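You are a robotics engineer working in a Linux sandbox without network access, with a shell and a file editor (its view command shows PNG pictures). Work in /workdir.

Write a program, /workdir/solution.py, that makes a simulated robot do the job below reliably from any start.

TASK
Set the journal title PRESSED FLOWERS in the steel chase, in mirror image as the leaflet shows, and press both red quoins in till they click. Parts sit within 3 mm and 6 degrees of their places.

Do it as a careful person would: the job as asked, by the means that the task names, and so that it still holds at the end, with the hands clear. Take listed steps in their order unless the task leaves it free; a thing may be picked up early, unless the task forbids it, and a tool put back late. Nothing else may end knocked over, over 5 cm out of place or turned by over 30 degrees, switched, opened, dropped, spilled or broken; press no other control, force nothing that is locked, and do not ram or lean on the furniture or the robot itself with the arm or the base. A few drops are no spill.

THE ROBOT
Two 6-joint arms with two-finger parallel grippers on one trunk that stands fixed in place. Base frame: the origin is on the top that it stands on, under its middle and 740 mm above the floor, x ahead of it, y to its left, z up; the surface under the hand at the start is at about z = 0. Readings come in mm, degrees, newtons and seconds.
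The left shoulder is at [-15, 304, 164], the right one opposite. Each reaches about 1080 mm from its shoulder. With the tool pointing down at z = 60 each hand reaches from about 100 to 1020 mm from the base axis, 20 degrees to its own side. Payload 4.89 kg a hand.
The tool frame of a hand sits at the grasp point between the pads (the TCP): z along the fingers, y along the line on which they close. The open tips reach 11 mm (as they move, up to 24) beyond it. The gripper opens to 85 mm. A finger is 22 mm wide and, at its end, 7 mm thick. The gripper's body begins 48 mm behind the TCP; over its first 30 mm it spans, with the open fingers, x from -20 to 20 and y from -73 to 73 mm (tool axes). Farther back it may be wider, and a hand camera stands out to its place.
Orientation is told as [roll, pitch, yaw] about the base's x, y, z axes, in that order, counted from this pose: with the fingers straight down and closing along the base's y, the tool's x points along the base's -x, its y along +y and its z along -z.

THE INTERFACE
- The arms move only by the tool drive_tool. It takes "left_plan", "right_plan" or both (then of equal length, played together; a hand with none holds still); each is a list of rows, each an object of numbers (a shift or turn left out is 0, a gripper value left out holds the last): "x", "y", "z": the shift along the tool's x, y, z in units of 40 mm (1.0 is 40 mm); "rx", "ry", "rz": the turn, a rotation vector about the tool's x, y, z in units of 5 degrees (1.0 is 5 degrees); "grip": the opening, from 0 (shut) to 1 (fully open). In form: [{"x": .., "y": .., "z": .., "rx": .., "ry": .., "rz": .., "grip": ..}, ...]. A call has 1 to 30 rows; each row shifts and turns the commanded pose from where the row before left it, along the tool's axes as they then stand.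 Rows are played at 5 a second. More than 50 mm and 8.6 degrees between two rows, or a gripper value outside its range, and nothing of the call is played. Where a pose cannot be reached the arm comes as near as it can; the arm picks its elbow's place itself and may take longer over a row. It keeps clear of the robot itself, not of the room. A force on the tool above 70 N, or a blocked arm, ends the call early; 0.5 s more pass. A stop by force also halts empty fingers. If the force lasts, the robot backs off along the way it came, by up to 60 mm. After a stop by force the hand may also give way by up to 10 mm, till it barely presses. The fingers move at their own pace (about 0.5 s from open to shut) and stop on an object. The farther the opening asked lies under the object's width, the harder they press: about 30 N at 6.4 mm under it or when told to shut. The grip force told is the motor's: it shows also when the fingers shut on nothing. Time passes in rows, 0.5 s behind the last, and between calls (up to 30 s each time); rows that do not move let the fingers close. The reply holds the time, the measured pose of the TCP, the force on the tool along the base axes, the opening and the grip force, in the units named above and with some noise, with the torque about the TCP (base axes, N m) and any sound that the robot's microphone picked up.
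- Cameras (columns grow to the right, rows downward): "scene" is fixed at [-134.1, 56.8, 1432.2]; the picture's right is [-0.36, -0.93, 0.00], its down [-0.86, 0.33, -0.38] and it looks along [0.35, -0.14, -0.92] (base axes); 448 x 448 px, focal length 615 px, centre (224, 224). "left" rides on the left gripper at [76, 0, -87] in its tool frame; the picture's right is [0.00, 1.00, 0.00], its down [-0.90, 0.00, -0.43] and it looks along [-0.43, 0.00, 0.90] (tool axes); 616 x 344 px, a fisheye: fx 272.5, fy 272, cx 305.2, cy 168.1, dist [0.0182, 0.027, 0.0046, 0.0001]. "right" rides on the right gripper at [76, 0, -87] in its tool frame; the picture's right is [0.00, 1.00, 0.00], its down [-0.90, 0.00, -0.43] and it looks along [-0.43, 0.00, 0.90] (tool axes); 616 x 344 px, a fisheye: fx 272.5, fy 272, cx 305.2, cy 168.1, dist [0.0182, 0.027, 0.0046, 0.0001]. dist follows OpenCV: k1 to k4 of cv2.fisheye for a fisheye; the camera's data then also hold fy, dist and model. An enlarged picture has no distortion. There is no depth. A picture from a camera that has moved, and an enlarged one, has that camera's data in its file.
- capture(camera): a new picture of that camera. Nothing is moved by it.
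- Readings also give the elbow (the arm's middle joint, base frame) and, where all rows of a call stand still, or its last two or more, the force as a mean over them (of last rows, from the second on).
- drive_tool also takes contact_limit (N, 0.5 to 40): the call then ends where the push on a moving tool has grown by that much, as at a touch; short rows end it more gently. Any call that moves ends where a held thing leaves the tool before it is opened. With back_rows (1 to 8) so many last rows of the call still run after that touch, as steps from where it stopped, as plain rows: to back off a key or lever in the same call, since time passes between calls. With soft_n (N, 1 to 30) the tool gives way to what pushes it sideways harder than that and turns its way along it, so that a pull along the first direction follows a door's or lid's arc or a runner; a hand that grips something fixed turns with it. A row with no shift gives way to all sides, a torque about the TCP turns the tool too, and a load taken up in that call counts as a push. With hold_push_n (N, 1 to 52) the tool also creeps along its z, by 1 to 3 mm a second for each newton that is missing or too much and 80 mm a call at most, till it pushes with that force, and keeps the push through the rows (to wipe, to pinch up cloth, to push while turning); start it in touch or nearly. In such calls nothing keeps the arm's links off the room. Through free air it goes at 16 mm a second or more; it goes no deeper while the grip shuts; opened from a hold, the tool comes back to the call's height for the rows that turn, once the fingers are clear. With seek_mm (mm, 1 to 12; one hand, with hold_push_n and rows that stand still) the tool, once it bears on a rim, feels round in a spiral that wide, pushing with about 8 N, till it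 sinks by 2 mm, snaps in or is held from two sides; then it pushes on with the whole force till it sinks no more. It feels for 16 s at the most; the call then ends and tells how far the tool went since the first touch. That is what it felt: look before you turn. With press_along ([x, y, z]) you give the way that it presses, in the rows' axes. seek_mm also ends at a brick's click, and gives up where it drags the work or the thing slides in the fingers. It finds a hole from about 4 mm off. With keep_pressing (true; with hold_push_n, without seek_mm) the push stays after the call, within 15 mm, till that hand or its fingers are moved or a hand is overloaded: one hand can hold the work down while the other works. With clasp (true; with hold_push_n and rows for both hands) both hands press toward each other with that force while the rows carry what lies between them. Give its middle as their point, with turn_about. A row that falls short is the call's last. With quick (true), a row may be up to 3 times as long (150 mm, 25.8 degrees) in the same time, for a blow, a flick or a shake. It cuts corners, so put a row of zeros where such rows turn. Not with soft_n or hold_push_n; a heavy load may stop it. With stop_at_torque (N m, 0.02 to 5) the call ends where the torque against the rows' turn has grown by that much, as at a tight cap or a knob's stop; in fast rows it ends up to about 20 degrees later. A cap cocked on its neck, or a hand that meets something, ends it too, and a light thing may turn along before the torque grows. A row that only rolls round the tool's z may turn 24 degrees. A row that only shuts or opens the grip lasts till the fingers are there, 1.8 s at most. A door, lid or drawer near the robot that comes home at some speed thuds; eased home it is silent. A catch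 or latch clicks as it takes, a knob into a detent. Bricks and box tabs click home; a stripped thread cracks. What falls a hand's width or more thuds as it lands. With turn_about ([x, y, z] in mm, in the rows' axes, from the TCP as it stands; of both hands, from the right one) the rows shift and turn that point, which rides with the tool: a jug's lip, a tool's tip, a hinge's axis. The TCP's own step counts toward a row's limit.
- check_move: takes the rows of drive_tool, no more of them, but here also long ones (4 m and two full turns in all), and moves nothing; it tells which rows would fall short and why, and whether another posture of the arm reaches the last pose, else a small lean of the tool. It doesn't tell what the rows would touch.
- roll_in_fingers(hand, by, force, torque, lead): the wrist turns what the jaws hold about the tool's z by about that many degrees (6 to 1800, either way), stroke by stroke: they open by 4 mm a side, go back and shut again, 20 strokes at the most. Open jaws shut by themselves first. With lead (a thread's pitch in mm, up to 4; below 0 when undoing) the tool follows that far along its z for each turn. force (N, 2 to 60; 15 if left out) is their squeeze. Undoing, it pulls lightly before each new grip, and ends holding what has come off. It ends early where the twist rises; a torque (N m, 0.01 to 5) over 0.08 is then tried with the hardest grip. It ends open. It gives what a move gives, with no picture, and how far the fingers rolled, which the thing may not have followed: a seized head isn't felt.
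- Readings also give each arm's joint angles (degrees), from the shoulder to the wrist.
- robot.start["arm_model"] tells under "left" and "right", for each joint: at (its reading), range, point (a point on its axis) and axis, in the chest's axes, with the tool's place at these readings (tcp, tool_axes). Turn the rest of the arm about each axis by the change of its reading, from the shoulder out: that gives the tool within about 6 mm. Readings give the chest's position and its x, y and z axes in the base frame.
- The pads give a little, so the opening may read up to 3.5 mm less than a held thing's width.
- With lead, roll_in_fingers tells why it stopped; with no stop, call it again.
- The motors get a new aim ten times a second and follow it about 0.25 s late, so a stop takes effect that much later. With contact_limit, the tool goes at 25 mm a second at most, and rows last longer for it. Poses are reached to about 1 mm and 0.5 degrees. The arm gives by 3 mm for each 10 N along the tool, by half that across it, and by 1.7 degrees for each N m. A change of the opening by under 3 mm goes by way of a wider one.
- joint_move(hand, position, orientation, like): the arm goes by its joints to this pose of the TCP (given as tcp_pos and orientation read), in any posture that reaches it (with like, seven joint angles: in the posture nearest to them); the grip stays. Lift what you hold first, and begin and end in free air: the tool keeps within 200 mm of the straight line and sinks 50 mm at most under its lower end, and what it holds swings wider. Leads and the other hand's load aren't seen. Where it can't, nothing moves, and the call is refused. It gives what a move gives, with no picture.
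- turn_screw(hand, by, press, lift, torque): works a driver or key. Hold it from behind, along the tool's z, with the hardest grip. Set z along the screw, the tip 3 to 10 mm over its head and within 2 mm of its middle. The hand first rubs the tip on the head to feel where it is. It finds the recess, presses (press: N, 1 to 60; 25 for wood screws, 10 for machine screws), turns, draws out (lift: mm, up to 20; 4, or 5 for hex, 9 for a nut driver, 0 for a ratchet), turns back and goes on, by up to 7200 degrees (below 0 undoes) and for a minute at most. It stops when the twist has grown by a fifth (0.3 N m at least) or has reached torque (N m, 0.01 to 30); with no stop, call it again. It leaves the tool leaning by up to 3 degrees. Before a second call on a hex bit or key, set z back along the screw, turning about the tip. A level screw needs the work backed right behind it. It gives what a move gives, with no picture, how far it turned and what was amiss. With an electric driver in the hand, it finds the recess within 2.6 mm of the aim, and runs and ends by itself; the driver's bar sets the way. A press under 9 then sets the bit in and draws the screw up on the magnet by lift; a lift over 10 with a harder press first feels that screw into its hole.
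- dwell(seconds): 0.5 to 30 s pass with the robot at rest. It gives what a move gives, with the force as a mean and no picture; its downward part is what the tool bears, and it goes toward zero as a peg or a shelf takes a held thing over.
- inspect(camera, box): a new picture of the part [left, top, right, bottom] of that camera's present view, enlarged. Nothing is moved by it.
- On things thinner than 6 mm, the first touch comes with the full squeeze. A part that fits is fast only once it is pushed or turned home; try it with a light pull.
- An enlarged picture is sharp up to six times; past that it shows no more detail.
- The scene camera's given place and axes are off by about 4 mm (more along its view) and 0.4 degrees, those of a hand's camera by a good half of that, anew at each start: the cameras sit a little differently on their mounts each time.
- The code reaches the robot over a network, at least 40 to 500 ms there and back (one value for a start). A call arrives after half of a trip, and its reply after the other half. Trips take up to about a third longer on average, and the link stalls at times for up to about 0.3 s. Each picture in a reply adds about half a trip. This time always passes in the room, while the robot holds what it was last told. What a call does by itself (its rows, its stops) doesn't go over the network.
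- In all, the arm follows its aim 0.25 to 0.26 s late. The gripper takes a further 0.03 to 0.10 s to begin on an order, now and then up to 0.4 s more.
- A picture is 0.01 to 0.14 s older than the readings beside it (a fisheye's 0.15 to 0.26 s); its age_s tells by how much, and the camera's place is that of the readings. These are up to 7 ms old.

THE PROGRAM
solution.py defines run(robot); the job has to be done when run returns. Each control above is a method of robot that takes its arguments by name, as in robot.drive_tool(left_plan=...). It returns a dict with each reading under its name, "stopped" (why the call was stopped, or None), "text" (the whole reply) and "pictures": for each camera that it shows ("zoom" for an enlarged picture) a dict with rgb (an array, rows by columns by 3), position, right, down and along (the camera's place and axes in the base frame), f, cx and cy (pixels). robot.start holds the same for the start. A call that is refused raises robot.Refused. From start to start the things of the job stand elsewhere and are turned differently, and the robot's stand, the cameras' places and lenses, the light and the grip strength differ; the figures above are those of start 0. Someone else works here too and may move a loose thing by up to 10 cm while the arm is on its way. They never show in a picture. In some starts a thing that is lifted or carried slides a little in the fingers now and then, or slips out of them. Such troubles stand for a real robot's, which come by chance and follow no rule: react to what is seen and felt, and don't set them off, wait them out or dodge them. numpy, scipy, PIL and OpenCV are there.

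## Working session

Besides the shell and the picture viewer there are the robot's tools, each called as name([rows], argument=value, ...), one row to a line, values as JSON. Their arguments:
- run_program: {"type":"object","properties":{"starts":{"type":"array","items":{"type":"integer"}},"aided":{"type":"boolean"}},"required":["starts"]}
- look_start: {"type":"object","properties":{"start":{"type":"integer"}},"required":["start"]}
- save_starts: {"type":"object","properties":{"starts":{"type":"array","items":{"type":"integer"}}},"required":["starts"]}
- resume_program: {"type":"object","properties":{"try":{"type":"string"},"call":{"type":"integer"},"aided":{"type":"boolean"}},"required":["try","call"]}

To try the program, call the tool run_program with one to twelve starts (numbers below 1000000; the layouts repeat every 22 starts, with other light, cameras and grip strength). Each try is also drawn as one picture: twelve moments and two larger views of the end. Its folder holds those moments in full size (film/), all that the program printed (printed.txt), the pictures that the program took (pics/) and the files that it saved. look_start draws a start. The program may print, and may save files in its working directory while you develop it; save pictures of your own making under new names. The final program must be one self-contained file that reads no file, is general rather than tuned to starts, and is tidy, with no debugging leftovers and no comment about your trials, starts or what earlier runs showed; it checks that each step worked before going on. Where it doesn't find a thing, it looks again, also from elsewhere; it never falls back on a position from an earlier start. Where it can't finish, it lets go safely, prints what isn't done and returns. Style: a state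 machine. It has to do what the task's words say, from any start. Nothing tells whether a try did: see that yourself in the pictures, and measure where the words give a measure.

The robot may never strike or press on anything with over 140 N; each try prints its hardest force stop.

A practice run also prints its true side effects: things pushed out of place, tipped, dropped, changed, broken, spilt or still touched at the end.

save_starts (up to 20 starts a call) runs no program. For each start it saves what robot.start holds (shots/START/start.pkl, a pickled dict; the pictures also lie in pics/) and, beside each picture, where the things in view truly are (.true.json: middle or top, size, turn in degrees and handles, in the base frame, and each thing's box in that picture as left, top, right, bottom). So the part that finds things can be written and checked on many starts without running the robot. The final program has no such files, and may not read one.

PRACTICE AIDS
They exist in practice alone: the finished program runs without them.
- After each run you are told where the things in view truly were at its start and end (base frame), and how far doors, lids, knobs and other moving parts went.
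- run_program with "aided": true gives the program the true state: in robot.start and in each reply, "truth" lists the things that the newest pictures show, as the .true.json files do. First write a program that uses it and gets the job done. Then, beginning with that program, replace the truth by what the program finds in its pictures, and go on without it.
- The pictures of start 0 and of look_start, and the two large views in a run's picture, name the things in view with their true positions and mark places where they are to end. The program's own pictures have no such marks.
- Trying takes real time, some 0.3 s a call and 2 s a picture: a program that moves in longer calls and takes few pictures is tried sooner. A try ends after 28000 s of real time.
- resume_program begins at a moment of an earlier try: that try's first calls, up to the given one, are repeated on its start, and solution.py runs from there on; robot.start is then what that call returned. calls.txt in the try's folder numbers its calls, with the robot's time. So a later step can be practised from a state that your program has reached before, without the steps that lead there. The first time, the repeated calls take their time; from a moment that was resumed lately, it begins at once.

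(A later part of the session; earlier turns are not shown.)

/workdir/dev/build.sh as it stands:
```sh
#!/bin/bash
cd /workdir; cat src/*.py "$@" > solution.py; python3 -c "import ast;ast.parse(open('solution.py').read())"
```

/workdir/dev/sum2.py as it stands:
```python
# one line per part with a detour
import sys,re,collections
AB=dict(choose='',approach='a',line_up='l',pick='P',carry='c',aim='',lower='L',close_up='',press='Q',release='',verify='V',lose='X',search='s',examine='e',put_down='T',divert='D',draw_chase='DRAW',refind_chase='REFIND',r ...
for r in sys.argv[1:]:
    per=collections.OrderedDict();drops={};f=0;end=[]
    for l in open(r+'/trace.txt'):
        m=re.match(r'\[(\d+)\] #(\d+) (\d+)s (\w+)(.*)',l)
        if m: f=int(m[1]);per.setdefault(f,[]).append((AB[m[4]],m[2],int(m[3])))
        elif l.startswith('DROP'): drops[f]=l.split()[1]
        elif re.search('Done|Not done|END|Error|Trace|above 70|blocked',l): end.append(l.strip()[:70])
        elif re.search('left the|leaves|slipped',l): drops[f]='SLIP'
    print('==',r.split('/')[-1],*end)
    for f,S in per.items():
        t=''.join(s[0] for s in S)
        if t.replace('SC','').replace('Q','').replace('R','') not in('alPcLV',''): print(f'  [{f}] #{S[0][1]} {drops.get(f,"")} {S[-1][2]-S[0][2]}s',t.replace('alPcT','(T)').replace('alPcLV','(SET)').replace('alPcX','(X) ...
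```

run_program(starts=[97,107,112,135,136,137,138,140,142,144,145,148])

```text
start 97: the program ran to its end; ended at 1945 s after 1508 calls; force stops 0; side effects: none; picture: runs/034_start97/film.png
truly, at the start (base frame, mm): steel chase middle [327.0, -88.0, 7.0], turned -179.0 degrees; letter p block middle [366.0, 127.0, 12.0], turned -17.0 degrees; letter r block middle [274.0, -190.0, 18.0], turned -109.0 degrees; letter e block middle [162.0, 61.0, 12.0], turned -89.0 degrees; letter s block middle [183.0, -50.0, 12.0], turned 77.0 degrees; letter s block middle [230.0, -323.0, 18.0], turned -92.0 degrees; letter e block middle [176.0, 4.0, 12.0], turned 69.0 degrees; letter d block middle [322.0, 120.0, 12.0], turned 87.0 degrees; wide spacer block middle [120.0, -106.0, 10.0], turned 68.0 degrees; letter f block middle [218.0, 31.0, 12.0], turned 86.0 degrees; letter l block middle [132.0, 18.0, 12.0], turned 123.0 degrees; letter o block middle [276.0, 43.0, 12.0], turned 36.0 degrees; letter w block middle [298.0, -381.0, 12.0], turned -91.0 degrees; letter e block middle [112.0, 249.0, 12.0], turned 109.0 degrees; letter r block middle [465.0, 370.0, 12.0], turned 146.0 degrees; letter s block middle [205.0, -424.0, 12.0], turned -70.0 degrees
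truly, at the end (base frame, mm): steel chase middle [327.0, -87.0, 7.0], turned -179.0 degrees; letter p block middle [260.0, -113.0, 16.0], turned -179.0 degrees; letter r block middle [277.0, -113.0, 16.0], turned -179.0 degrees; letter e block middle [295.0, -113.0, 16.0], turned -179.0 degrees; letter s block middle [367.0, -61.0, 16.0], turned -179.0 degrees; letter s block middle [327.0, -112.0, 16.0], turned -179.0 degrees; letter e block middle [343.0, -112.0, 16.0], turned -179.0 degrees; letter d block middle [361.0, -112.0, 16.0], turned -179.0 degrees; wide spacer block middle [380.0, -112.0, 14.0], turned 1.0 degrees; letter f block middle [258.0, -64.0, 16.0], turned -179.0 degrees; letter l block middle [273.0, -63.0, 16.0], turned -179.0 degrees; letter o block middle [291.0, -63.0, 16.0], turned 1.0 degrees; letter w block middle [312.0, -62.0, 16.0], turned -179.0 degrees; letter e block middle [333.0, -62.0, 16.0], turned -179.0 degrees; letter r block middle [350.0, -61.0, 16.0], turned -179.0 degrees; letter s block middle [311.0, -113.0, 16.0], turned -179.0 degrees
Done. 
END filled 18 real 2610s

start 107: the program ran to its end; ended at 1470 s after 1208 calls; force stops 0; side effects: none; picture: runs/034_start107/film.png
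truly, at the start (base frame, mm): steel chase middle [300.0, 10.0, 7.0], turned -90.0 degrees; letter p block middle [419.0, 70.0, 12.0], turned -4.0 degrees; letter r block middle [85.0, -162.0, 12.0], turned -62.0 degrees; letter e block middle [345.0, 201.0, 18.0], turned -91.0 degrees; letter s block middle [406.0, -28.0, 12.0], turned -89.0 degrees; letter s block middle [386.0, -79.0, 12.0], turned -53.0 degrees; letter e block middle [420.0, 406.0, 12.0], turned -132.0 degrees; letter d block middle [123.0, 266.0, 12.0], turned 175.0 degrees; wide spacer block middle [241.0, -329.0, 16.0], turned -8.0 degrees; letter f block middle [291.0, -123.0, 12.0], turned -163.0 degrees; letter l block middle [368.0, 410.0, 12.0], turned 76.0 degrees; letter o block middle [415.0, 11.0, 12.0], turned 163.0 degrees; letter w block middle [212.0, -238.0, 18.0], turned -51.0 degrees; letter e block middle [216.0, -126.0, 12.0], turned 22.0 degrees; letter r block middle [387.0, 223.0, 18.0], turned 24.0 degrees; letter s block middle [331.0, -184.0, 18.0], turned 44.0 degrees
truly, at the end (base frame, mm): steel chase middle [299.0, 10.0, 7.0], turned -90.0 degrees; letter p block middle [324.0, -58.0, 16.0], turned -90.0 degrees; letter r block middle [324.0, -41.0, 16.0], turned -90.0 degrees; letter e block middle [275.0, 16.0, 16.0], turned -90.0 degrees; letter s block middle [275.0, 50.0, 16.0], turned -90.0 degrees; letter s block middle [325.0, -7.0, 16.0], turned -90.0 degrees; letter e block middle [324.0, -23.0, 16.0], turned -90.0 degrees; letter d block middle [324.0, 43.0, 16.0], turned -90.0 degrees; wide spacer block middle [324.0, 62.0, 14.0], turned 91.0 degrees; letter f block middle [275.0, -59.0, 16.0], turned -90.0 degrees; letter l block middle [274.0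, -44.0, 16.0], turned -90.0 degrees; letter o block middle [274.0, -26.0, 16.0], turned 90.0 degrees; letter w block middle [275.0, -5.0, 16.0], turned -90.0 degrees; letter e block middle [324.0, 25.0, 16.0], turned -90.0 degrees; letter r block middle [275.0, 33.0, 16.0], turned -90.0 degrees; letter s block middle [324.0, 9.0, 16.0], turned -90.0 degrees
Done. 
END filled 18 real 2057s

start 112: the program ran to its end; ended at 1331 s after 1034 calls; force stops 0; side effects: none; picture: runs/034_start112/film.png
truly, at the start (base frame, mm): steel chase middle [337.0, -5.0, 7.0], turned 91.0 degrees; letter p block middle [123.0, -14.0, 12.0], turned 116.0 degrees; letter r block middle [351.0, -131.0, 12.0], turned -108.0 degrees; letter e block middle [134.0, 176.0, 12.0], turned 142.0 degrees; letter s block middle [509.0, -243.0, 12.0], turned -73.0 degrees; letter s block middle [459.0, -294.0, 12.0], turned 55.0 degrees; letter e block middle [223.0, 280.0, 18.0], turned 137.0 degrees; letter d block middle [433.0, -101.0, 12.0], turned 45.0 degrees; wide spacer block middle [190.0, 89.0, 10.0], turned 71.0 degrees; letter f block middle [437.0, -21.0, 12.0], turned 59.0 degrees; letter l block middle [188.0, -31.0, 12.0], turned 114.0 degrees; letter o block middle [441.0, 247.0, 12.0], turned -168.0 degrees; letter w block middle [348.0, -426.0, 12.0], turned -77.0 degrees; letter e block middle [452.0, 356.0, 12.0], turned 93.0 degrees; letter r block middle [331.0, 233.0, 18.0], turned 97.0 degrees; letter s block middle [363.0, -297.0, 18.0], turned 20.0 degrees
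truly, at the end (base frame, mm): steel chase middle [337.0, -5.0, 7.0], turned 91.0 degrees; letter p block middle [311.0, 62.0, 16.0], turned 91.0 degrees; letter r block middle [311.0, 45.0, 16.0], turned 91.0 degrees; letter e block middle [311.0, 28.0, 16.0], turned 91.0 degrees; letter s block middle [363.0, -45.0, 16.0], turned 91.0 degrees; letter s block middle [312.0, 11.0, 16.0], turned 91.0 degrees; letter e block middle [312.0, -21.0, 16.0], turned 91.0 degrees; letter d block middle [312.0, -39.0, 16.0], turned 91.0 degrees; wide spacer block middle [313.0, -57.0, 14.0], turned 91.0 degrees; letter f block middle [361.0, 64.0, 16.0], turned 91.0 degrees; letter l block middle [361.0, 49.0, 16.0], turned 91.0 degrees; letter o block middle [362.0, 31.0, 16.0], turned -89.0 degrees; letter w block middle [362.0, 10.0, 16.0], turned 91.0 degrees; letter e block middle [362.0, -10.0, 16.0], turned 91.0 degrees; letter r block middle [363.0, -28.0, 16.0], turned 91.0 degrees; letter s block middle [312.0, -5.0, 16.0], turned 91.0 degrees
Done. 
END filled 18 real 1838s

start 135: the program ran to its end; ended at 1164 s after 924 calls; force stops 0; side effects: none; picture: runs/034_start135/film.png
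truly, at the start (base frame, mm): steel chase middle [300.0, 10.0, 7.0], turned -90.0 degrees; letter p block middle [214.0, 87.0, 12.0], turned -15.0 degrees; letter r block middle [172.0, 42.0, 12.0], turned 73.0 degrees; letter e block middle [429.0, -72.0, 12.0], turned -57.0 degrees; letter s block middle [110.0, -62.0, 12.0], turned 120.0 degrees; letter s block middle [146.0, -136.0, 12.0], turned -109.0 degrees; letter e block middle [309.0, 176.0, 18.0], turned 76.0 degrees; letter d block middle [413.0, -18.0, 12.0], turned -88.0 degrees; wide spacer block middle [425.0, 58.0, 10.0], turned -146.0 degrees; letter f block middle [283.0, 374.0, 12.0], turned -164.0 degrees; letter l block middle [414.0, 114.0, 12.0], turned 7.0 degrees; letter o block middle [124.0, -10.0, 12.0], turned 1.0 degrees; letter w block middle [223.0, -227.0, 18.0], turned 45.0 degrees; letter e block middle [106.0, 252.0, 12.0], turned 66.0 degrees; letter r block middle [130.0, 79.0, 12.0], turned 164.0 degrees; letter s block middle [516.0, -261.0, 12.0], turned -147.0 degrees
truly, at the end (base frame, mm): steel chase middle [301.0, 9.0, 7.0], turned -90.0 degrees; letter p block middle [326.0, -58.0, 16.0], turned -90.0 degrees; letter r block middle [326.0, -41.0, 16.0], turned -90.0 degrees; letter e block middle [326.0, 25.0, 16.0], turned -90.0 degrees; letter s block middle [326.0, 9.0, 16.0], turned -90.0 degrees; letter s block middle [326.0, -7.0, 16.0], turned -90.0 degrees; letter e block middle [326.0, -23.0, 16.0], turned -90.0 degrees; letter d block middle [326.0, 43.0, 16.0], turned -90.0 degrees; wide spacer block middle [325.0, 61.0, 14.0], turned -90.0 degrees; letter f block middle [276.0, -59.0, 16.0], turned -90.0 degrees; letter l block middle [276.0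, -44.0, 16.0], turned -90.0 degrees; letter o block middle [276.0, -27.0, 16.0], turned 90.0 degrees; letter w block middle [276.0, -5.0, 16.0], turned -90.0 degrees; letter e block middle [276.0, 15.0, 16.0], turned -90.0 degrees; letter r block middle [276.0, 33.0, 16.0], turned -90.0 degrees; letter s block middle [276.0, 50.0, 16.0], turned -90.0 degrees
Done. 
END filled 18 real 1629s

start 136: the program ran to its end; ended at 1616 s after 1101 calls; force stops 0; side effects: none; picture: runs/034_start136/film.png
truly, at the start (base frame, mm): steel chase middle [300.0, -90.0, 7.0], turned -90.0 degrees; letter p block middle [129.0, 214.0, 12.0], turned 127.0 degrees; letter r block middle [179.0, -218.0, 12.0], turned 42.0 degrees; letter e block middle [145.0, 42.0, 12.0], turned -169.0 degrees; letter s block middle [411.0, -130.0, 12.0], turned -171.0 degrees; letter s block middle [298.0, -280.0, 18.0], turned 62.0 degrees; letter e block middle [63.0, 234.0, 12.0], turned 113.0 degrees; letter d block middle [121.0, 124.0, 12.0], turned -101.0 degrees; wide spacer block middle [144.0, -17.0, 10.0], turned -145.0 degrees; letter f block middle [389.0, 19.0, 12.0], turned 123.0 degrees; letter l block middle [314.0, 126.0, 18.0], turned 72.0 degrees; letter o block middle [430.0, -75.0, 12.0], turned -33.0 degrees; letter w block middle [146.0, -280.0, 12.0], turned 0.0 degrees; letter e block middle [474.0, 195.0, 12.0], turned -106.0 degrees; letter r block middle [348.0, 300.0, 12.0], turned 92.0 degrees; letter s block middle [492.0, -485.0, 12.0], turned 83.0 degrees
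truly, at the end (base frame, mm): steel chase middle [300.0, -90.0, 7.0], turned -90.0 degrees; letter p block middle [325.0, -158.0, 16.0], turned -90.0 degrees; letter r block middle [275.0, -67.0, 16.0], turned -90.0 degrees; letter e block middle [325.0, -123.0, 16.0], turned -90.0 degrees; letter s block middle [324.0, -91.0, 16.0], turned -90.0 degrees; letter s block middle [274.0, -50.0, 16.0], turned -90.0 degrees; letter e block middle [324.0, -75.0, 16.0], turned -90.0 degrees; letter d block middle [324.0, -57.0, 16.0], turned -90.0 degrees; wide spacer block middle [325.0, -38.0, 14.0], turned -89.0 degrees; letter f block middle [275.0, -159.0, 16.0], turned -90.0 degrees; letter l block middle [275.0, -143.0, 16.0], turned -90.0 degrees; letter o block middle [275.0, -126.0, 16.0], turned -90.0 degrees; letter w block middle [275.0, -104.0, 16.0], turned -90.0 degrees; letter e block middle [275.0, -84.0, 16.0], turned -90.0 degrees; letter r block middle [325.0, -140.0, 16.0], turned -90.0 degrees; letter s block middle [324.0, -107.0, 16.0], turned -90.0 degrees
Done. 
END filled 18 real 2116s

start 137: the program ran to its end; ended at 1052 s after 827 calls; force stops 0; side effects: none; picture: runs/034_start137/film.png
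truly, at the start (base frame, mm): steel chase middle [195.0, -128.0, 7.0], turned 101.0 degrees; letter p block middle [445.0, -188.0, 12.0], turned -123.0 degrees; letter r block middle [525.0, -375.0, 12.0], turned -125.0 degrees; letter e block middle [101.0, 202.0, 12.0], turned -81.0 degrees; letter s block middle [254.0, -287.0, 18.0], turned -166.0 degrees; letter s block middle [73.0, -261.0, 12.0], turned 119.0 degrees; letter e block middle [265.0, 14.0, 12.0], turned -30.0 degrees; letter d block middle [386.0, 15.0, 12.0], turned 38.0 degrees; wide spacer block middle [390.0, -57.0, 10.0], turned 26.0 degrees; letter f block middle [373.0, -154.0, 12.0], turned 16.0 degrees; letter l block middle [347.0, 118.0, 18.0], turned -104.0 degrees; letter o block middle [321.0, 15.0, 12.0], turned -148.0 degrees; letter w block middle [317.0, -203.0, 12.0], turned -80.0 degrees; letter e block middle [198.0, 44.0, 12.0], turned -51.0 degrees; letter r block middle [446.0, 37.0, 12.0], turned -18.0 degrees; letter s block middle [443.0, -275.0, 12.0], turned 57.0 degrees
truly, at the end (base frame, mm): steel chase middle [196.0, -129.0, 7.0], turned 101.0 degrees; letter p block middle [158.0, -67.0, 16.0], turned 101.0 degrees; letter r block middle [161.0, -84.0, 16.0], turned 101.0 degrees; letter e block middle [221.0, -130.0, 16.0], turned 102.0 degrees; letter s block middle [228.0, -163.0, 16.0], turned 102.0 degrees; letter s block middle [171.0, -133.0, 16.0], turned 102.0 degrees; letter e block middle [164.0, -101.0, 16.0], turned 101.0 degrees; letter d block middle [178.0, -167.0, 16.0], turned 101.0 degrees; wide spacer block middle [182.0, -185.0, 14.0], turned 101.0 degrees; letter f block middle [206.0, -57.0, 16.0], turned 101.0 degrees; letter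 l block middle [210.0, -72.0, 16.0], turned 101.0 degrees; letter o block middle [213.0, -89.0, 16.0], turned -78.0 degrees; letter w block middle [217.0, -110.0, 16.0], turned 102.0 degrees; letter e block middle [174.0, -149.0, 16.0], turned 101.0 degrees; letter r block middle [224.0, -147.0, 16.0], turned 102.0 degrees; letter s block middle [168.0, -117.0, 16.0], turned 101.0 degrees
Done. 
END filled 18 real 1419s

start 138: the program ran to its end; ended at 1285 s after 1068 calls; force stops 0; side effects: none; picture: runs/034_start138/film.png
truly, at the start (base frame, mm): steel chase middle [194.0, 20.0, 7.0], turned -99.0 degrees; letter p block middle [328.0, 80.0, 12.0], turned 173.0 degrees; letter r block middle [215.0, -331.0, 18.0], turned -19.0 degrees; letter e block middle [373.0, 109.0, 12.0], turned 68.0 degrees; letter s block middle [368.0, -20.0, 12.0], turned 21.0 degrees; letter s block middle [284.0, -349.0, 18.0], turned 163.0 degrees; letter e block middle [425.0, 101.0, 12.0], turned 166.0 degrees; letter d block middle [325.0, 29.0, 12.0], turned 163.0 degrees; wide spacer block middle [513.0, -299.0, 10.0], turned -54.0 degrees; letter f block middle [445.0, 157.0, 12.0], turned -98.0 degrees; letter l block middle [306.0, 399.0, 12.0], turned 84.0 degrees; letter o block middle [385.0, 390.0, 12.0], turned 165.0 degrees; letter w block middle [309.0, -62.0, 12.0], turned 135.0 degrees; letter e block middle [216.0, 197.0, 18.0], turned -29.0 degrees; letter r block middle [406.0, 27.0, 12.0], turned -52.0 degrees; letter s block middle [430.0, -41.0, 12.0], turned -155.0 degrees
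truly, at the end (base frame, mm): steel chase middle [207.0, 20.0, 7.0], turned -99.0 degrees; letter p block middle [220.0, -51.0, 16.0], turned -99.0 degrees; letter r block middle [223.0, -33.0, 16.0], turned -99.0 degrees; letter e block middle [226.0, -16.0, 16.0], turned -99.0 degrees; letter s block middle [229.0, 0.0, 16.0], turned -99.0 degrees; letter s block middle [189.0, 64.0, 16.0], turned -99.0 degrees; letter e block middle [183.0, 30.0, 16.0], turned -99.0 degrees; letter d block middle [236.0, 49.0, 16.0], turned -99.0 degrees; wide spacer block middle [240.0, 67.0, 14.0], turned -99.0 degrees; letter f block middle [171.0, -43.0, 16.0], turned -99.0 degrees; letter l block middle [173.0, -28.0, 16.0], turned -99.0 degrees; letter o block middle [176.0, -11.0, 16.0], turned -99.0 degrees; letter w block middle [179.0, 10.0, 16.0], turned -99.0 degrees; letter e block middle [234.0, 31.0, 16.0], turned -99.0 degrees; letter r block middle [185.0, 47.0, 16.0], turned -99.0 degrees; letter s block middle [231.0, 15.0, 16.0], turned -99.0 degrees
Done. 
END filled 18 real 1851s

start 140: the program ran to its end; ended at 1022 s after 796 calls; force stops 0; side effects: none; picture: runs/034_start140/film.png
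truly, at the start (base frame, mm): steel chase middle [317.0, -87.0, 7.0], turned -87.0 degrees; letter p block middle [253.0, -214.0, 12.0], turned -38.0 degrees; letter r block middle [305.0, -531.0, 12.0], turned -147.0 degrees; letter e block middle [394.0, 290.0, 12.0], turned -117.0 degrees; letter s block middle [381.0, -215.0, 12.0], turned -180.0 degrees; letter s block middle [426.0, -243.0, 12.0], turned 172.0 degrees; letter e block middle [204.0, -135.0, 12.0], turned 86.0 degrees; letter d block middle [440.0, 5.0, 12.0], turned 2.0 degrees; wide spacer block middle [437.0, -83.0, 10.0], turned 104.0 degrees; letter f block middle [237.0, 150.0, 18.0], turned 38.0 degrees; letter l block middle [211.0, 280.0, 12.0], turned -24.0 degrees; letter o block middle [449.0, 109.0, 12.0], turned -151.0 degrees; letter w block middle [387.0, -424.0, 18.0], turned -114.0 degrees; letter e block middle [82.0, 13.0, 12.0], turned 140.0 degrees; letter r block middle [182.0, -54.0, 12.0], turned -94.0 degrees; letter s block middle [443.0, -328.0, 8.0], turned 34.0 degrees
truly, at the end (base frame, mm): steel chase middle [317.0, -87.0, 7.0], turned -87.0 degrees; letter p block middle [345.0, -153.0, 16.0], turned -87.0 degrees; letter r block middle [291.0, -65.0, 16.0], turned -87.0 degrees; letter e block middle [343.0, -119.0, 16.0], turned -87.0 degrees; letter s block middle [342.0, -86.0, 16.0], turned -87.0 degrees; letter s block middle [343.0, -102.0, 16.0], turned -87.0 degrees; letter e block middle [340.0, -70.0, 16.0], turned -87.0 degrees; letter d block middle [340.0, -53.0, 16.0], turned -87.0 degrees; wide spacer block middle [339.0, -34.0, 14.0], turned 93.0 degrees; letter f block middle [295.0, -157.0, 16.0], turned -87.0 degrees; letter l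 block middle [295.0, -141.0, 16.0], turned -87.0 degrees; letter o block middle [294.0, -124.0, 16.0], turned -87.0 degrees; letter w block middle [292.0, -102.0, 16.0], turned -87.0 degrees; letter e block middle [291.0, -82.0, 16.0], turned -87.0 degrees; letter r block middle [345.0, -136.0, 16.0], turned -87.0 degrees; letter s block middle [289.0, -48.0, 16.0], turned -87.0 degrees
Done. 
END filled 18 real 1377s

start 142: the program ran to its end; ended at 980 s after 842 calls; force stops 0; side effects: none; picture: runs/034_start142/film.png
truly, at the start (base frame, mm): steel chase middle [259.0, 46.0, 7.0], turned -91.0 degrees; letter p block middle [42.0, 220.0, 12.0], turned -98.0 degrees; letter r block middle [149.0, -37.0, 12.0], turned -61.0 degrees; letter e block middle [147.0, 174.0, 12.0], turned 44.0 degrees; letter s block middle [285.0, -372.0, 12.0], turned 115.0 degrees; letter s block middle [394.0, -77.0, 12.0], turned -157.0 degrees; letter e block middle [387.0, 213.0, 12.0], turned -25.0 degrees; letter d block middle [366.0, -4.0, 12.0], turned -176.0 degrees; wide spacer block middle [269.0, -83.0, 10.0], turned 27.0 degrees; letter l block middle [315.0, 279.0, 18.0], turned 97.0 degrees; letter o block middle [394.0, 370.0, 12.0], turned 0.0 degrees; letter w block middle [233.0, -215.0, 18.0], turned 145.0 degrees; letter e block middle [301.0, 375.0, 18.0], turned -91.0 degrees; letter r block middle [89.0, 87.0, 12.0], turned -73.0 degrees; letter s block middle [324.0, -133.0, 18.0], turned 170.0 degrees; red quoin middle [179.0, -249.0, 17.0], turned 180.0 degrees
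truly, at the end (base frame, mm): steel chase middle [259.0, 46.0, 7.0], turned -91.0 degrees; letter r block middle [283.0, -4.0, 16.0], turned -91.0 degrees; letter e block middle [284.0, 13.0, 16.0], turned -91.0 degrees; letter s block middle [285.0, -372.0, 12.0], turned 115.0 degrees; letter s block middle [284.0, 45.0, 16.0], turned -91.0 degrees; letter e block middle [284.0, 61.0, 16.0], turned -91.0 degrees; letter d block middle [284.0, 79.0, 16.0], turned -91.0 degrees; wide spacer block middle [285.0, 98.0, 14.0], turned -90.0 degrees; letter f block middle [130.0, 141.0, 8.0], turned -121.0 degrees; letter l block middle [315.0, 279.0, 18.0], turned 97.0 degrees; letter o block middle [394.0, 370.0, 12.0], turned 0.0 degrees; letter w block middle [233.0, -215.0, 18.0], turned 145.0 degrees; letter e block middle [301.0, 375.0, 18.0], turned -91.0 degrees; letter s block middle [284.0, 29.0, 16.0], turned -91.0 degrees; red quoin middle [179.0, -249.0, 17.0], turned 180.0 degrees; red quoin middle [478.0, -182.0, 11.0], turned 92.0 degrees
Not done (too many attempts to grasp the part). Still to be set: F, L, O, W, E, R, S, narrow spacer, quoin, quoin
END filled 8 real 1309s

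start 144: the program ran to its end; ended at 1453 s after 1037 calls; force stops 0; side effects: none; picture: runs/034_start144/film.png
truly, at the start (base frame, mm): steel chase middle [268.0, 55.0, 7.0], turned -4.0 degrees; letter p block middle [338.0, 248.0, 18.0], turned -117.0 degrees; letter r block middle [224.0, -115.0, 12.0], turned -58.0 degrees; letter e block middle [333.0, 390.0, 12.0], turned -65.0 degrees; letter s block middle [316.0, -108.0, 12.0], turned 99.0 degrees; letter s block middle [248.0, -199.0, 18.0], turned 33.0 degrees; letter e block middle [265.0, 297.0, 18.0], turned 135.0 degrees; letter d block middle [237.0, 191.0, 18.0], turned -13.0 degrees; wide spacer block middle [204.0, -304.0, 16.0], turned 61.0 degrees; letter f block middle [128.0, 223.0, 12.0], turned 170.0 degrees; letter l block middle [421.0, 37.0, 12.0], turned -68.0 degrees; letter o block middle [135.0, 2.0, 12.0], turned 57.0 degrees; letter w block middle [450.0, -257.0, 12.0], turned -7.0 degrees; letter e block middle [410.0, -41.0, 12.0], turned -14.0 degrees; letter r block middle [195.0, -77.0, 12.0], turned -67.0 degrees; letter s block middle [239.0, -51.0, 12.0], turned -111.0 degrees
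truly, at the end (base frame, mm): steel chase middle [268.0, 54.0, 7.0], turned -4.0 degrees; letter p block middle [338.0, 74.0, 16.0], turned -4.0 degrees; letter r block middle [320.0, 76.0, 16.0], turned -4.0 degrees; letter e block middle [303.0, 77.0, 16.0], turned -4.0 degrees; letter s block middle [287.0, 79.0, 16.0], turned -4.0 degrees; letter s block middle [271.0, 80.0, 16.0], turned -4.0 degrees; letter e block middle [261.0, 30.0, 16.0], turned -4.0 degrees; letter d block middle [237.0, 82.0, 16.0], turned -4.0 degrees; wide spacer block middle [218.0, 82.0, 14.0], turned -4.0 degrees; letter f block middle [335.0, 25.0, 16.0], turned -4.0 degrees; letter l block middle [320.0, 26.0, 16.0], turned -4.0 degrees; letter o block middle [302.0, 27.0, 16.0], turned -4.0 degrees; letter w block middle [281.0, 28.0, 16.0], turned -4.0 degrees; letter e block middle [255.0, 80.0, 16.0], turned -4.0 degrees; letter r block middle [243.0, 31.0, 16.0], turned -4.0 degrees; letter s block middle [226.0, 33.0, 16.0], turned -4.0 degrees
Done. 
END filled 18 real 1982s

start 145: the program ran to its end; ended at 1160 s after 953 calls; force stops 0; side effects: none; picture: runs/034_start145/film.png
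truly, at the start (base frame, mm): steel chase middle [301.0, -88.0, 7.0], turned 96.0 degrees; letter p block middle [432.0, 192.0, 12.0], turned 35.0 degrees; letter r block middle [226.0, -366.0, 18.0], turned -41.0 degrees; letter e block middle [279.0, 294.0, 12.0], turned 95.0 degrees; letter s block middle [317.0, -499.0, 12.0], turned 0.0 degrees; letter s block middle [365.0, -352.0, 18.0], turned -150.0 degrees; letter d block middle [190.0, 12.0, 12.0], turned -66.0 degrees; wide spacer block middle [198.0, -35.0, 10.0], turned -161.0 degrees; letter f block middle [296.0, 67.0, 18.0], turned -1.0 degrees; letter l block middle [227.0, 70.0, 18.0], turned -107.0 degrees; letter w block middle [261.0, -421.0, 18.0], turned -5.0 degrees; letter e block middle [356.0, 308.0, 12.0], turned 8.0 degrees; letter r block middle [294.0, 219.0, 18.0], turned -43.0 degrees; letter s block middle [443.0, -382.0, 12.0], turned -27.0 degrees; narrow spacer block middle [160.0, -212.0, 10.0], turned -142.0 degrees; red quoin middle [407.0, -117.0, 11.0], turned -139.0 degrees
truly, at the end (base frame, mm): steel chase middle [301.0, -88.0, 7.0], turned 96.0 degrees; letter p block middle [269.0, -23.0, 16.0], turned 96.0 degrees; letter r block middle [328.0, -108.0, 16.0], turned 96.0 degrees; letter e block middle [273.0, -58.0, 16.0], turned 96.0 degrees; letter s block middle [276.0, -90.0, 16.0], turned 96.0 degrees; letter s block middle [331.0, -125.0, 16.0], turned 96.0 degrees; letter e block middle [326.0, -91.0, 16.0], turned 96.0 degrees; letter d block middle [280.0, -124.0, 16.0], turned 96.0 degrees; wide spacer block middle [282.0, -142.0, 14.0], turned -84.0 degrees; letter f block middle [319.0, -17.0, 16.0], turned 96.0 degrees; letter l block middle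 [320.0, -32.0, 16.0], turned 96.0 degrees; letter o block middle [322.0, -49.0, 16.0], turned -84.0 degrees; letter w block middle [325.0, -71.0, 16.0], turned 96.0 degrees; letter e block middle [278.0, -106.0, 16.0], turned 96.0 degrees; letter r block middle [271.0, -41.0, 16.0], turned 96.0 degrees; letter s block middle [274.0, -74.0, 16.0], turned 96.0 degrees
Done. 
END filled 18 real 1615s

start 148: the program ran to its end; ended at 1409 s after 852 calls; force stops 0; side effects: none; picture: runs/034_start148/film.png
truly, at the start (base frame, mm): steel chase middle [199.0, 13.0, 7.0], turned 126.0 degrees; letter p block middle [395.0, 160.0, 12.0], turned -109.0 degrees; letter r block middle [74.0, -204.0, 12.0], turned 17.0 degrees; letter e block middle [313.0, 169.0, 12.0], turned -75.0 degrees; letter s block middle [335.0, 121.0, 12.0], turned 74.0 degrees; letter s block middle [292.0, -404.0, 12.0], turned -129.0 degrees; letter e block middle [117.0, 181.0, 12.0], turned 79.0 degrees; letter d block middle [364.0, 32.0, 12.0], turned 58.0 degrees; wide spacer block middle [351.0, -72.0, 10.0], turned 77.0 degrees; letter f block middle [425.0, -39.0, 12.0], turned -161.0 degrees; letter l block middle [403.0, 335.0, 18.0], turned -32.0 degrees; letter o block middle [181.0, 163.0, 12.0], turned 108.0 degrees; letter w block middle [234.0, -167.0, 18.0], turned 80.0 degrees; letter e block middle [427.0, 13.0, 12.0], turned 119.0 degrees; letter r block middle [438.0, 146.0, 12.0], turned 165.0 degrees; letter s block middle [434.0, 76.0, 12.0], turned 172.0 degrees
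truly, at the end (base frame, mm): steel chase middle [253.0, 51.0, 7.0], turned 125.0 degrees; letter p block middle [193.0, 92.0, 16.0], turned 125.0 degrees; letter r block middle [287.0, 47.0, 16.0], turned 125.0 degrees; letter e block middle [277.0, 61.0, 16.0], turned 125.0 degrees; letter s block middle [223.0, 51.0, 16.0], turned 125.0 degrees; letter s block middle [297.0, 33.0, 16.0], turned 125.0 degrees; letter e block middle [241.0, 24.0, 16.0], turned 125.0 degrees; letter d block middle [252.0, 9.0, 16.0], turned 125.0 degrees; wide spacer block middle [262.0, -6.0, 14.0], turned 124.0 degrees; letter f block middle [234.0, 122.0, 16.0], turned 125.0 degrees; letter l block middle [243.0, 109.0, 16.0], turned 125.0 degrees; letter o block middle [252.0, 95.0, 16.0], turned 125.0 degrees; letter w block middle [265.0, 77.0, 16.0], turned 125.0 degrees; letter e block middle [213.0, 64.0, 16.0], turned 125.0 degrees; letter r block middle [203.0, 78.0, 16.0], turned 125.0 degrees; letter s block middle [232.0, 38.0, 16.0], turned 125.0 degrees
Done. 
END filled 18 real 1877s
```

```bash
cd /workdir && dev/build.sh; python3 dev/sum2.py runs/034_* | grep -v "s (T)(SET)$\|s (T)alPcLQV$" | cut -c1-130
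```

```text
== 034_start107 Done. END filled 18 real 2057s
  [0] #0 P 146s SC(X)seR(SET)
  [1] #119 R 47s (X)s(SET)
  [2] #159 E 54s (X)s(SET)
  [3] #203 S 110s (X)see(T)R(SET)
  [4] #290 S 191s (X)se(T)Re(T)(SET)
  [7] #513 wide 95s (T)(X)se(SET)
  [12] #707 E 359s eee(T)(X)see(T)Re(T)(T)e(T)(SET)
  [13] #1003 R 71s (T)(X)s(SET)
  [15] #1083 narrow 65s (X)s(SET)
== 034_start112 Done. END filled 18 real 1838s
  [0] #0  148s SC(T)(SET)
  [2] #135 E 55s (X)s(SET)
  [3] #175  48s as(SET)
  [5] #232  63s al(T)(SET)
  [7] #301 wide 119s (X)se(T)R(SET)
  [9] #427 L 50s (X)s(SET)
  [10] #466 O 106s (X)se(T)R(SET)
  [12] #569  149s e(T)e(T)(SET)
  [14] #709 S 81s (T)(X)s(SET)
  [15] #770 narrow 118s (X)se(T)R(SET)
  [16] #869 quoin 120s R(X)seal(T)RalPcLQV
== 034_start135 Done. END filled 18 real 1629s
  [2] #101 E 45s (X)se(SET)
  [4] #163 S 140s (X)see(T)R(T)(SET)
  [7] #311 wide 53s (X)s(SET)
  [11] #461 W 52s (X)s(SET)
  [12] #498 E 259s (T)(X)seeal(T)e(T)(SET)
  [13] #705 R 96s (X)se(T)R(SET)
  [16] #845 quoin 47s R(X)salPcLQV
== 034_start136 Done. END filled 18 real 2116s
  [0] #0 P 236s SC(T)(X)se(T)R(SET)
  [3] #200 S 67s (X)s(SET)
  [4] #240 S 341s (X)see(T)Re(T)(T)e(T)(SET)
  [5] #469 E 75s (X)s(SET)
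  [12] #682  136s e(T)(T)(SET)
  [14] #819  106s e(T)(SET)
  [16] #952 quoin 58s R(X)salPcLQV
  [17] #1001  130s (T)(T)asalPcLQV
== 034_start137 Done. END filled 18 real 1419s
  [0] #0  145s SCasas(T)(SET)
  [3] #154 S 61s (X)se(SET)
  [4] #205 S 85s R(X)s(T)(SET)
  [7] #310 wide 150s (X)se(T)R(T)(SET)
  [9] #453  30s e(SET)
  [14] #568  73s e(T)(SET)
  [15] #627 SLIP 124s (X)se(T)R(X)s(SET)
== 034_start138 Done. END filled 18 real 1851s
  [0] #0  127s SCDRAW(SET)
  [1] #98 R 78s (X)s(T)(SET)
  [3] #184 SLIP 48s (X)s(SET)
  [5] #243 E 155s (X)seeal(T)R(SET)
  [6] #368 D 157s (X)seRee(T)(SET)
  [12] #621  129s e(T)(T)(SET)
  [15] #799 narrow 96s as(X)s(T)(SET)
  [17] #921 quoin 147s (T)(X)see(T)RalPcLQV
== 034_start140 Done. END filled 18 real 1377s
  [5] #175 E 50s (X)s(SET)
  [11] #352 W 126s as(T)(X)se(T)R(SET)
  [13] #487 R 72s (X)see(SET)
  [14] #541 S 122s Re(T)(T)(X)s(SET)
  [15] #639  52s alP(SET)
  [16] #684 quoin 54s R(X)salPcLQV
== 034_start142 Not done (too many attempts to grasp the part). Still to be set: F, L, END filled 8 real 1309s
  [2] #104 E 62s (X)se(SET)
  [4] #181 S 56s (X)sal(SET)
  [6] #241 D 48s (X)s(SET)
  [7] #278 wide 49s (X)s(SET)
  [8] #322 F 564s (X)se(T)(T)(T)(T)(T)(T)(T)(T)(T)(T)(T)(T)(T)(T)(T)(T)(T)al
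== 034_start144 Done. END filled 18 real 1982s
  [0] #0 P 159s SC(X)seR(SET)
  [1] #111 SLIP 83s (X)seR(SET)
  [3] #194 S 59s (X)s(SET)
  [6] #278 D 238s (X)se(T)Ree(T)(T)(SET)
  [11] #610 W 54s (X)s(SET)
  [13] #676  235s (T)e(T)e(T)(SET)
  [16] #896 quoin 63s R(X)salPcLQV
  [17] #948  106s (T)(T)alPcLQV
== 034_start145 Done. END filled 18 real 1615s
  [4] #158 S 45s (X)s(SET)
  [7] #241 wide 134s (X)se(T)R(T)(SET)
  [11] #423 W 109s (T)(X)se(T)R(SET)
  [12] #508  61s al(T)(SET)
  [14] #597 S 251s e(T)ea(T)al(T)(X)see(SET)
  [15] #810 narrow 83s R(T)(X)s(SET)
== 034_start148 Done. END filled 18 real 1877s
  [0] #0  167s SCDRAWREFIND(SET)
  [4] #157 S 65s (X)se(SET)
  [6] #222 D 79s alal(X)se(SET)
  [7] #267 wide 73s R(X)s(SET)
  [12] #420 E 179s (X)seRe(T)(SET)
  [16] #643 quoin 146s R(X)seRalPcDcTalPcLQV
  [17] #741 quoin 155s (T)(X)salPcDcTalPcLQV
== 034_start97 Done. END filled 18 real 2610s
  [0] #0 SLIP 279s SC(X)seRe(T)e(T)(SET)
  [1] #214 R 47s (X)s(SET)
  [2] #250  46s alPXs(SET)
  [3] #284 S 149s alPXs(X)se(T)R(T)(SET)
  [4] #387  62s alP(T)(SET)
  [8] #509 F 48s (X)s(SET)
  [10] #585 O 257s (X)see(T)Reee(T)(SET)
  [13] #848  402s (T)e(T)(T)e(T)(T)e(T)(T)(SET)
  [14] #1160 S 69s (X)see(SET)
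  [15] #1216  71s R(T)(SET)
  [16] #1279 quoin 90s R(X)sal(T)alPcLQV
  [17] #1362 quoin 171s (T)(X)se(T)R(T)alPcLQV
```

```bash
cd /workdir && ls && ls runs | tail -15 && wc -l solution.py src/*.py && python3 dev/lint.py
```

```text
dev
pics
runs
shots
solution.py
src
start0
trace.txt
033_start194
033_start216
033_start731012
034_start107
034_start112
034_start135
034_start136
034_start137
034_start138
034_start140
034_start142
034_start144
034_start145
034_start148
034_start97
  1801 solution.py
    27 src/00_head.py
    25 src/05_things.py
    36 src/10_glyphs.py
   305 src/20_motion.py
   289 src/30_vision.py
   273 src/35_parts.py
   343 src/40_bench.py
   503 src/50_job.py
  3602 total
unused []
undefined set()
1802 lines
```

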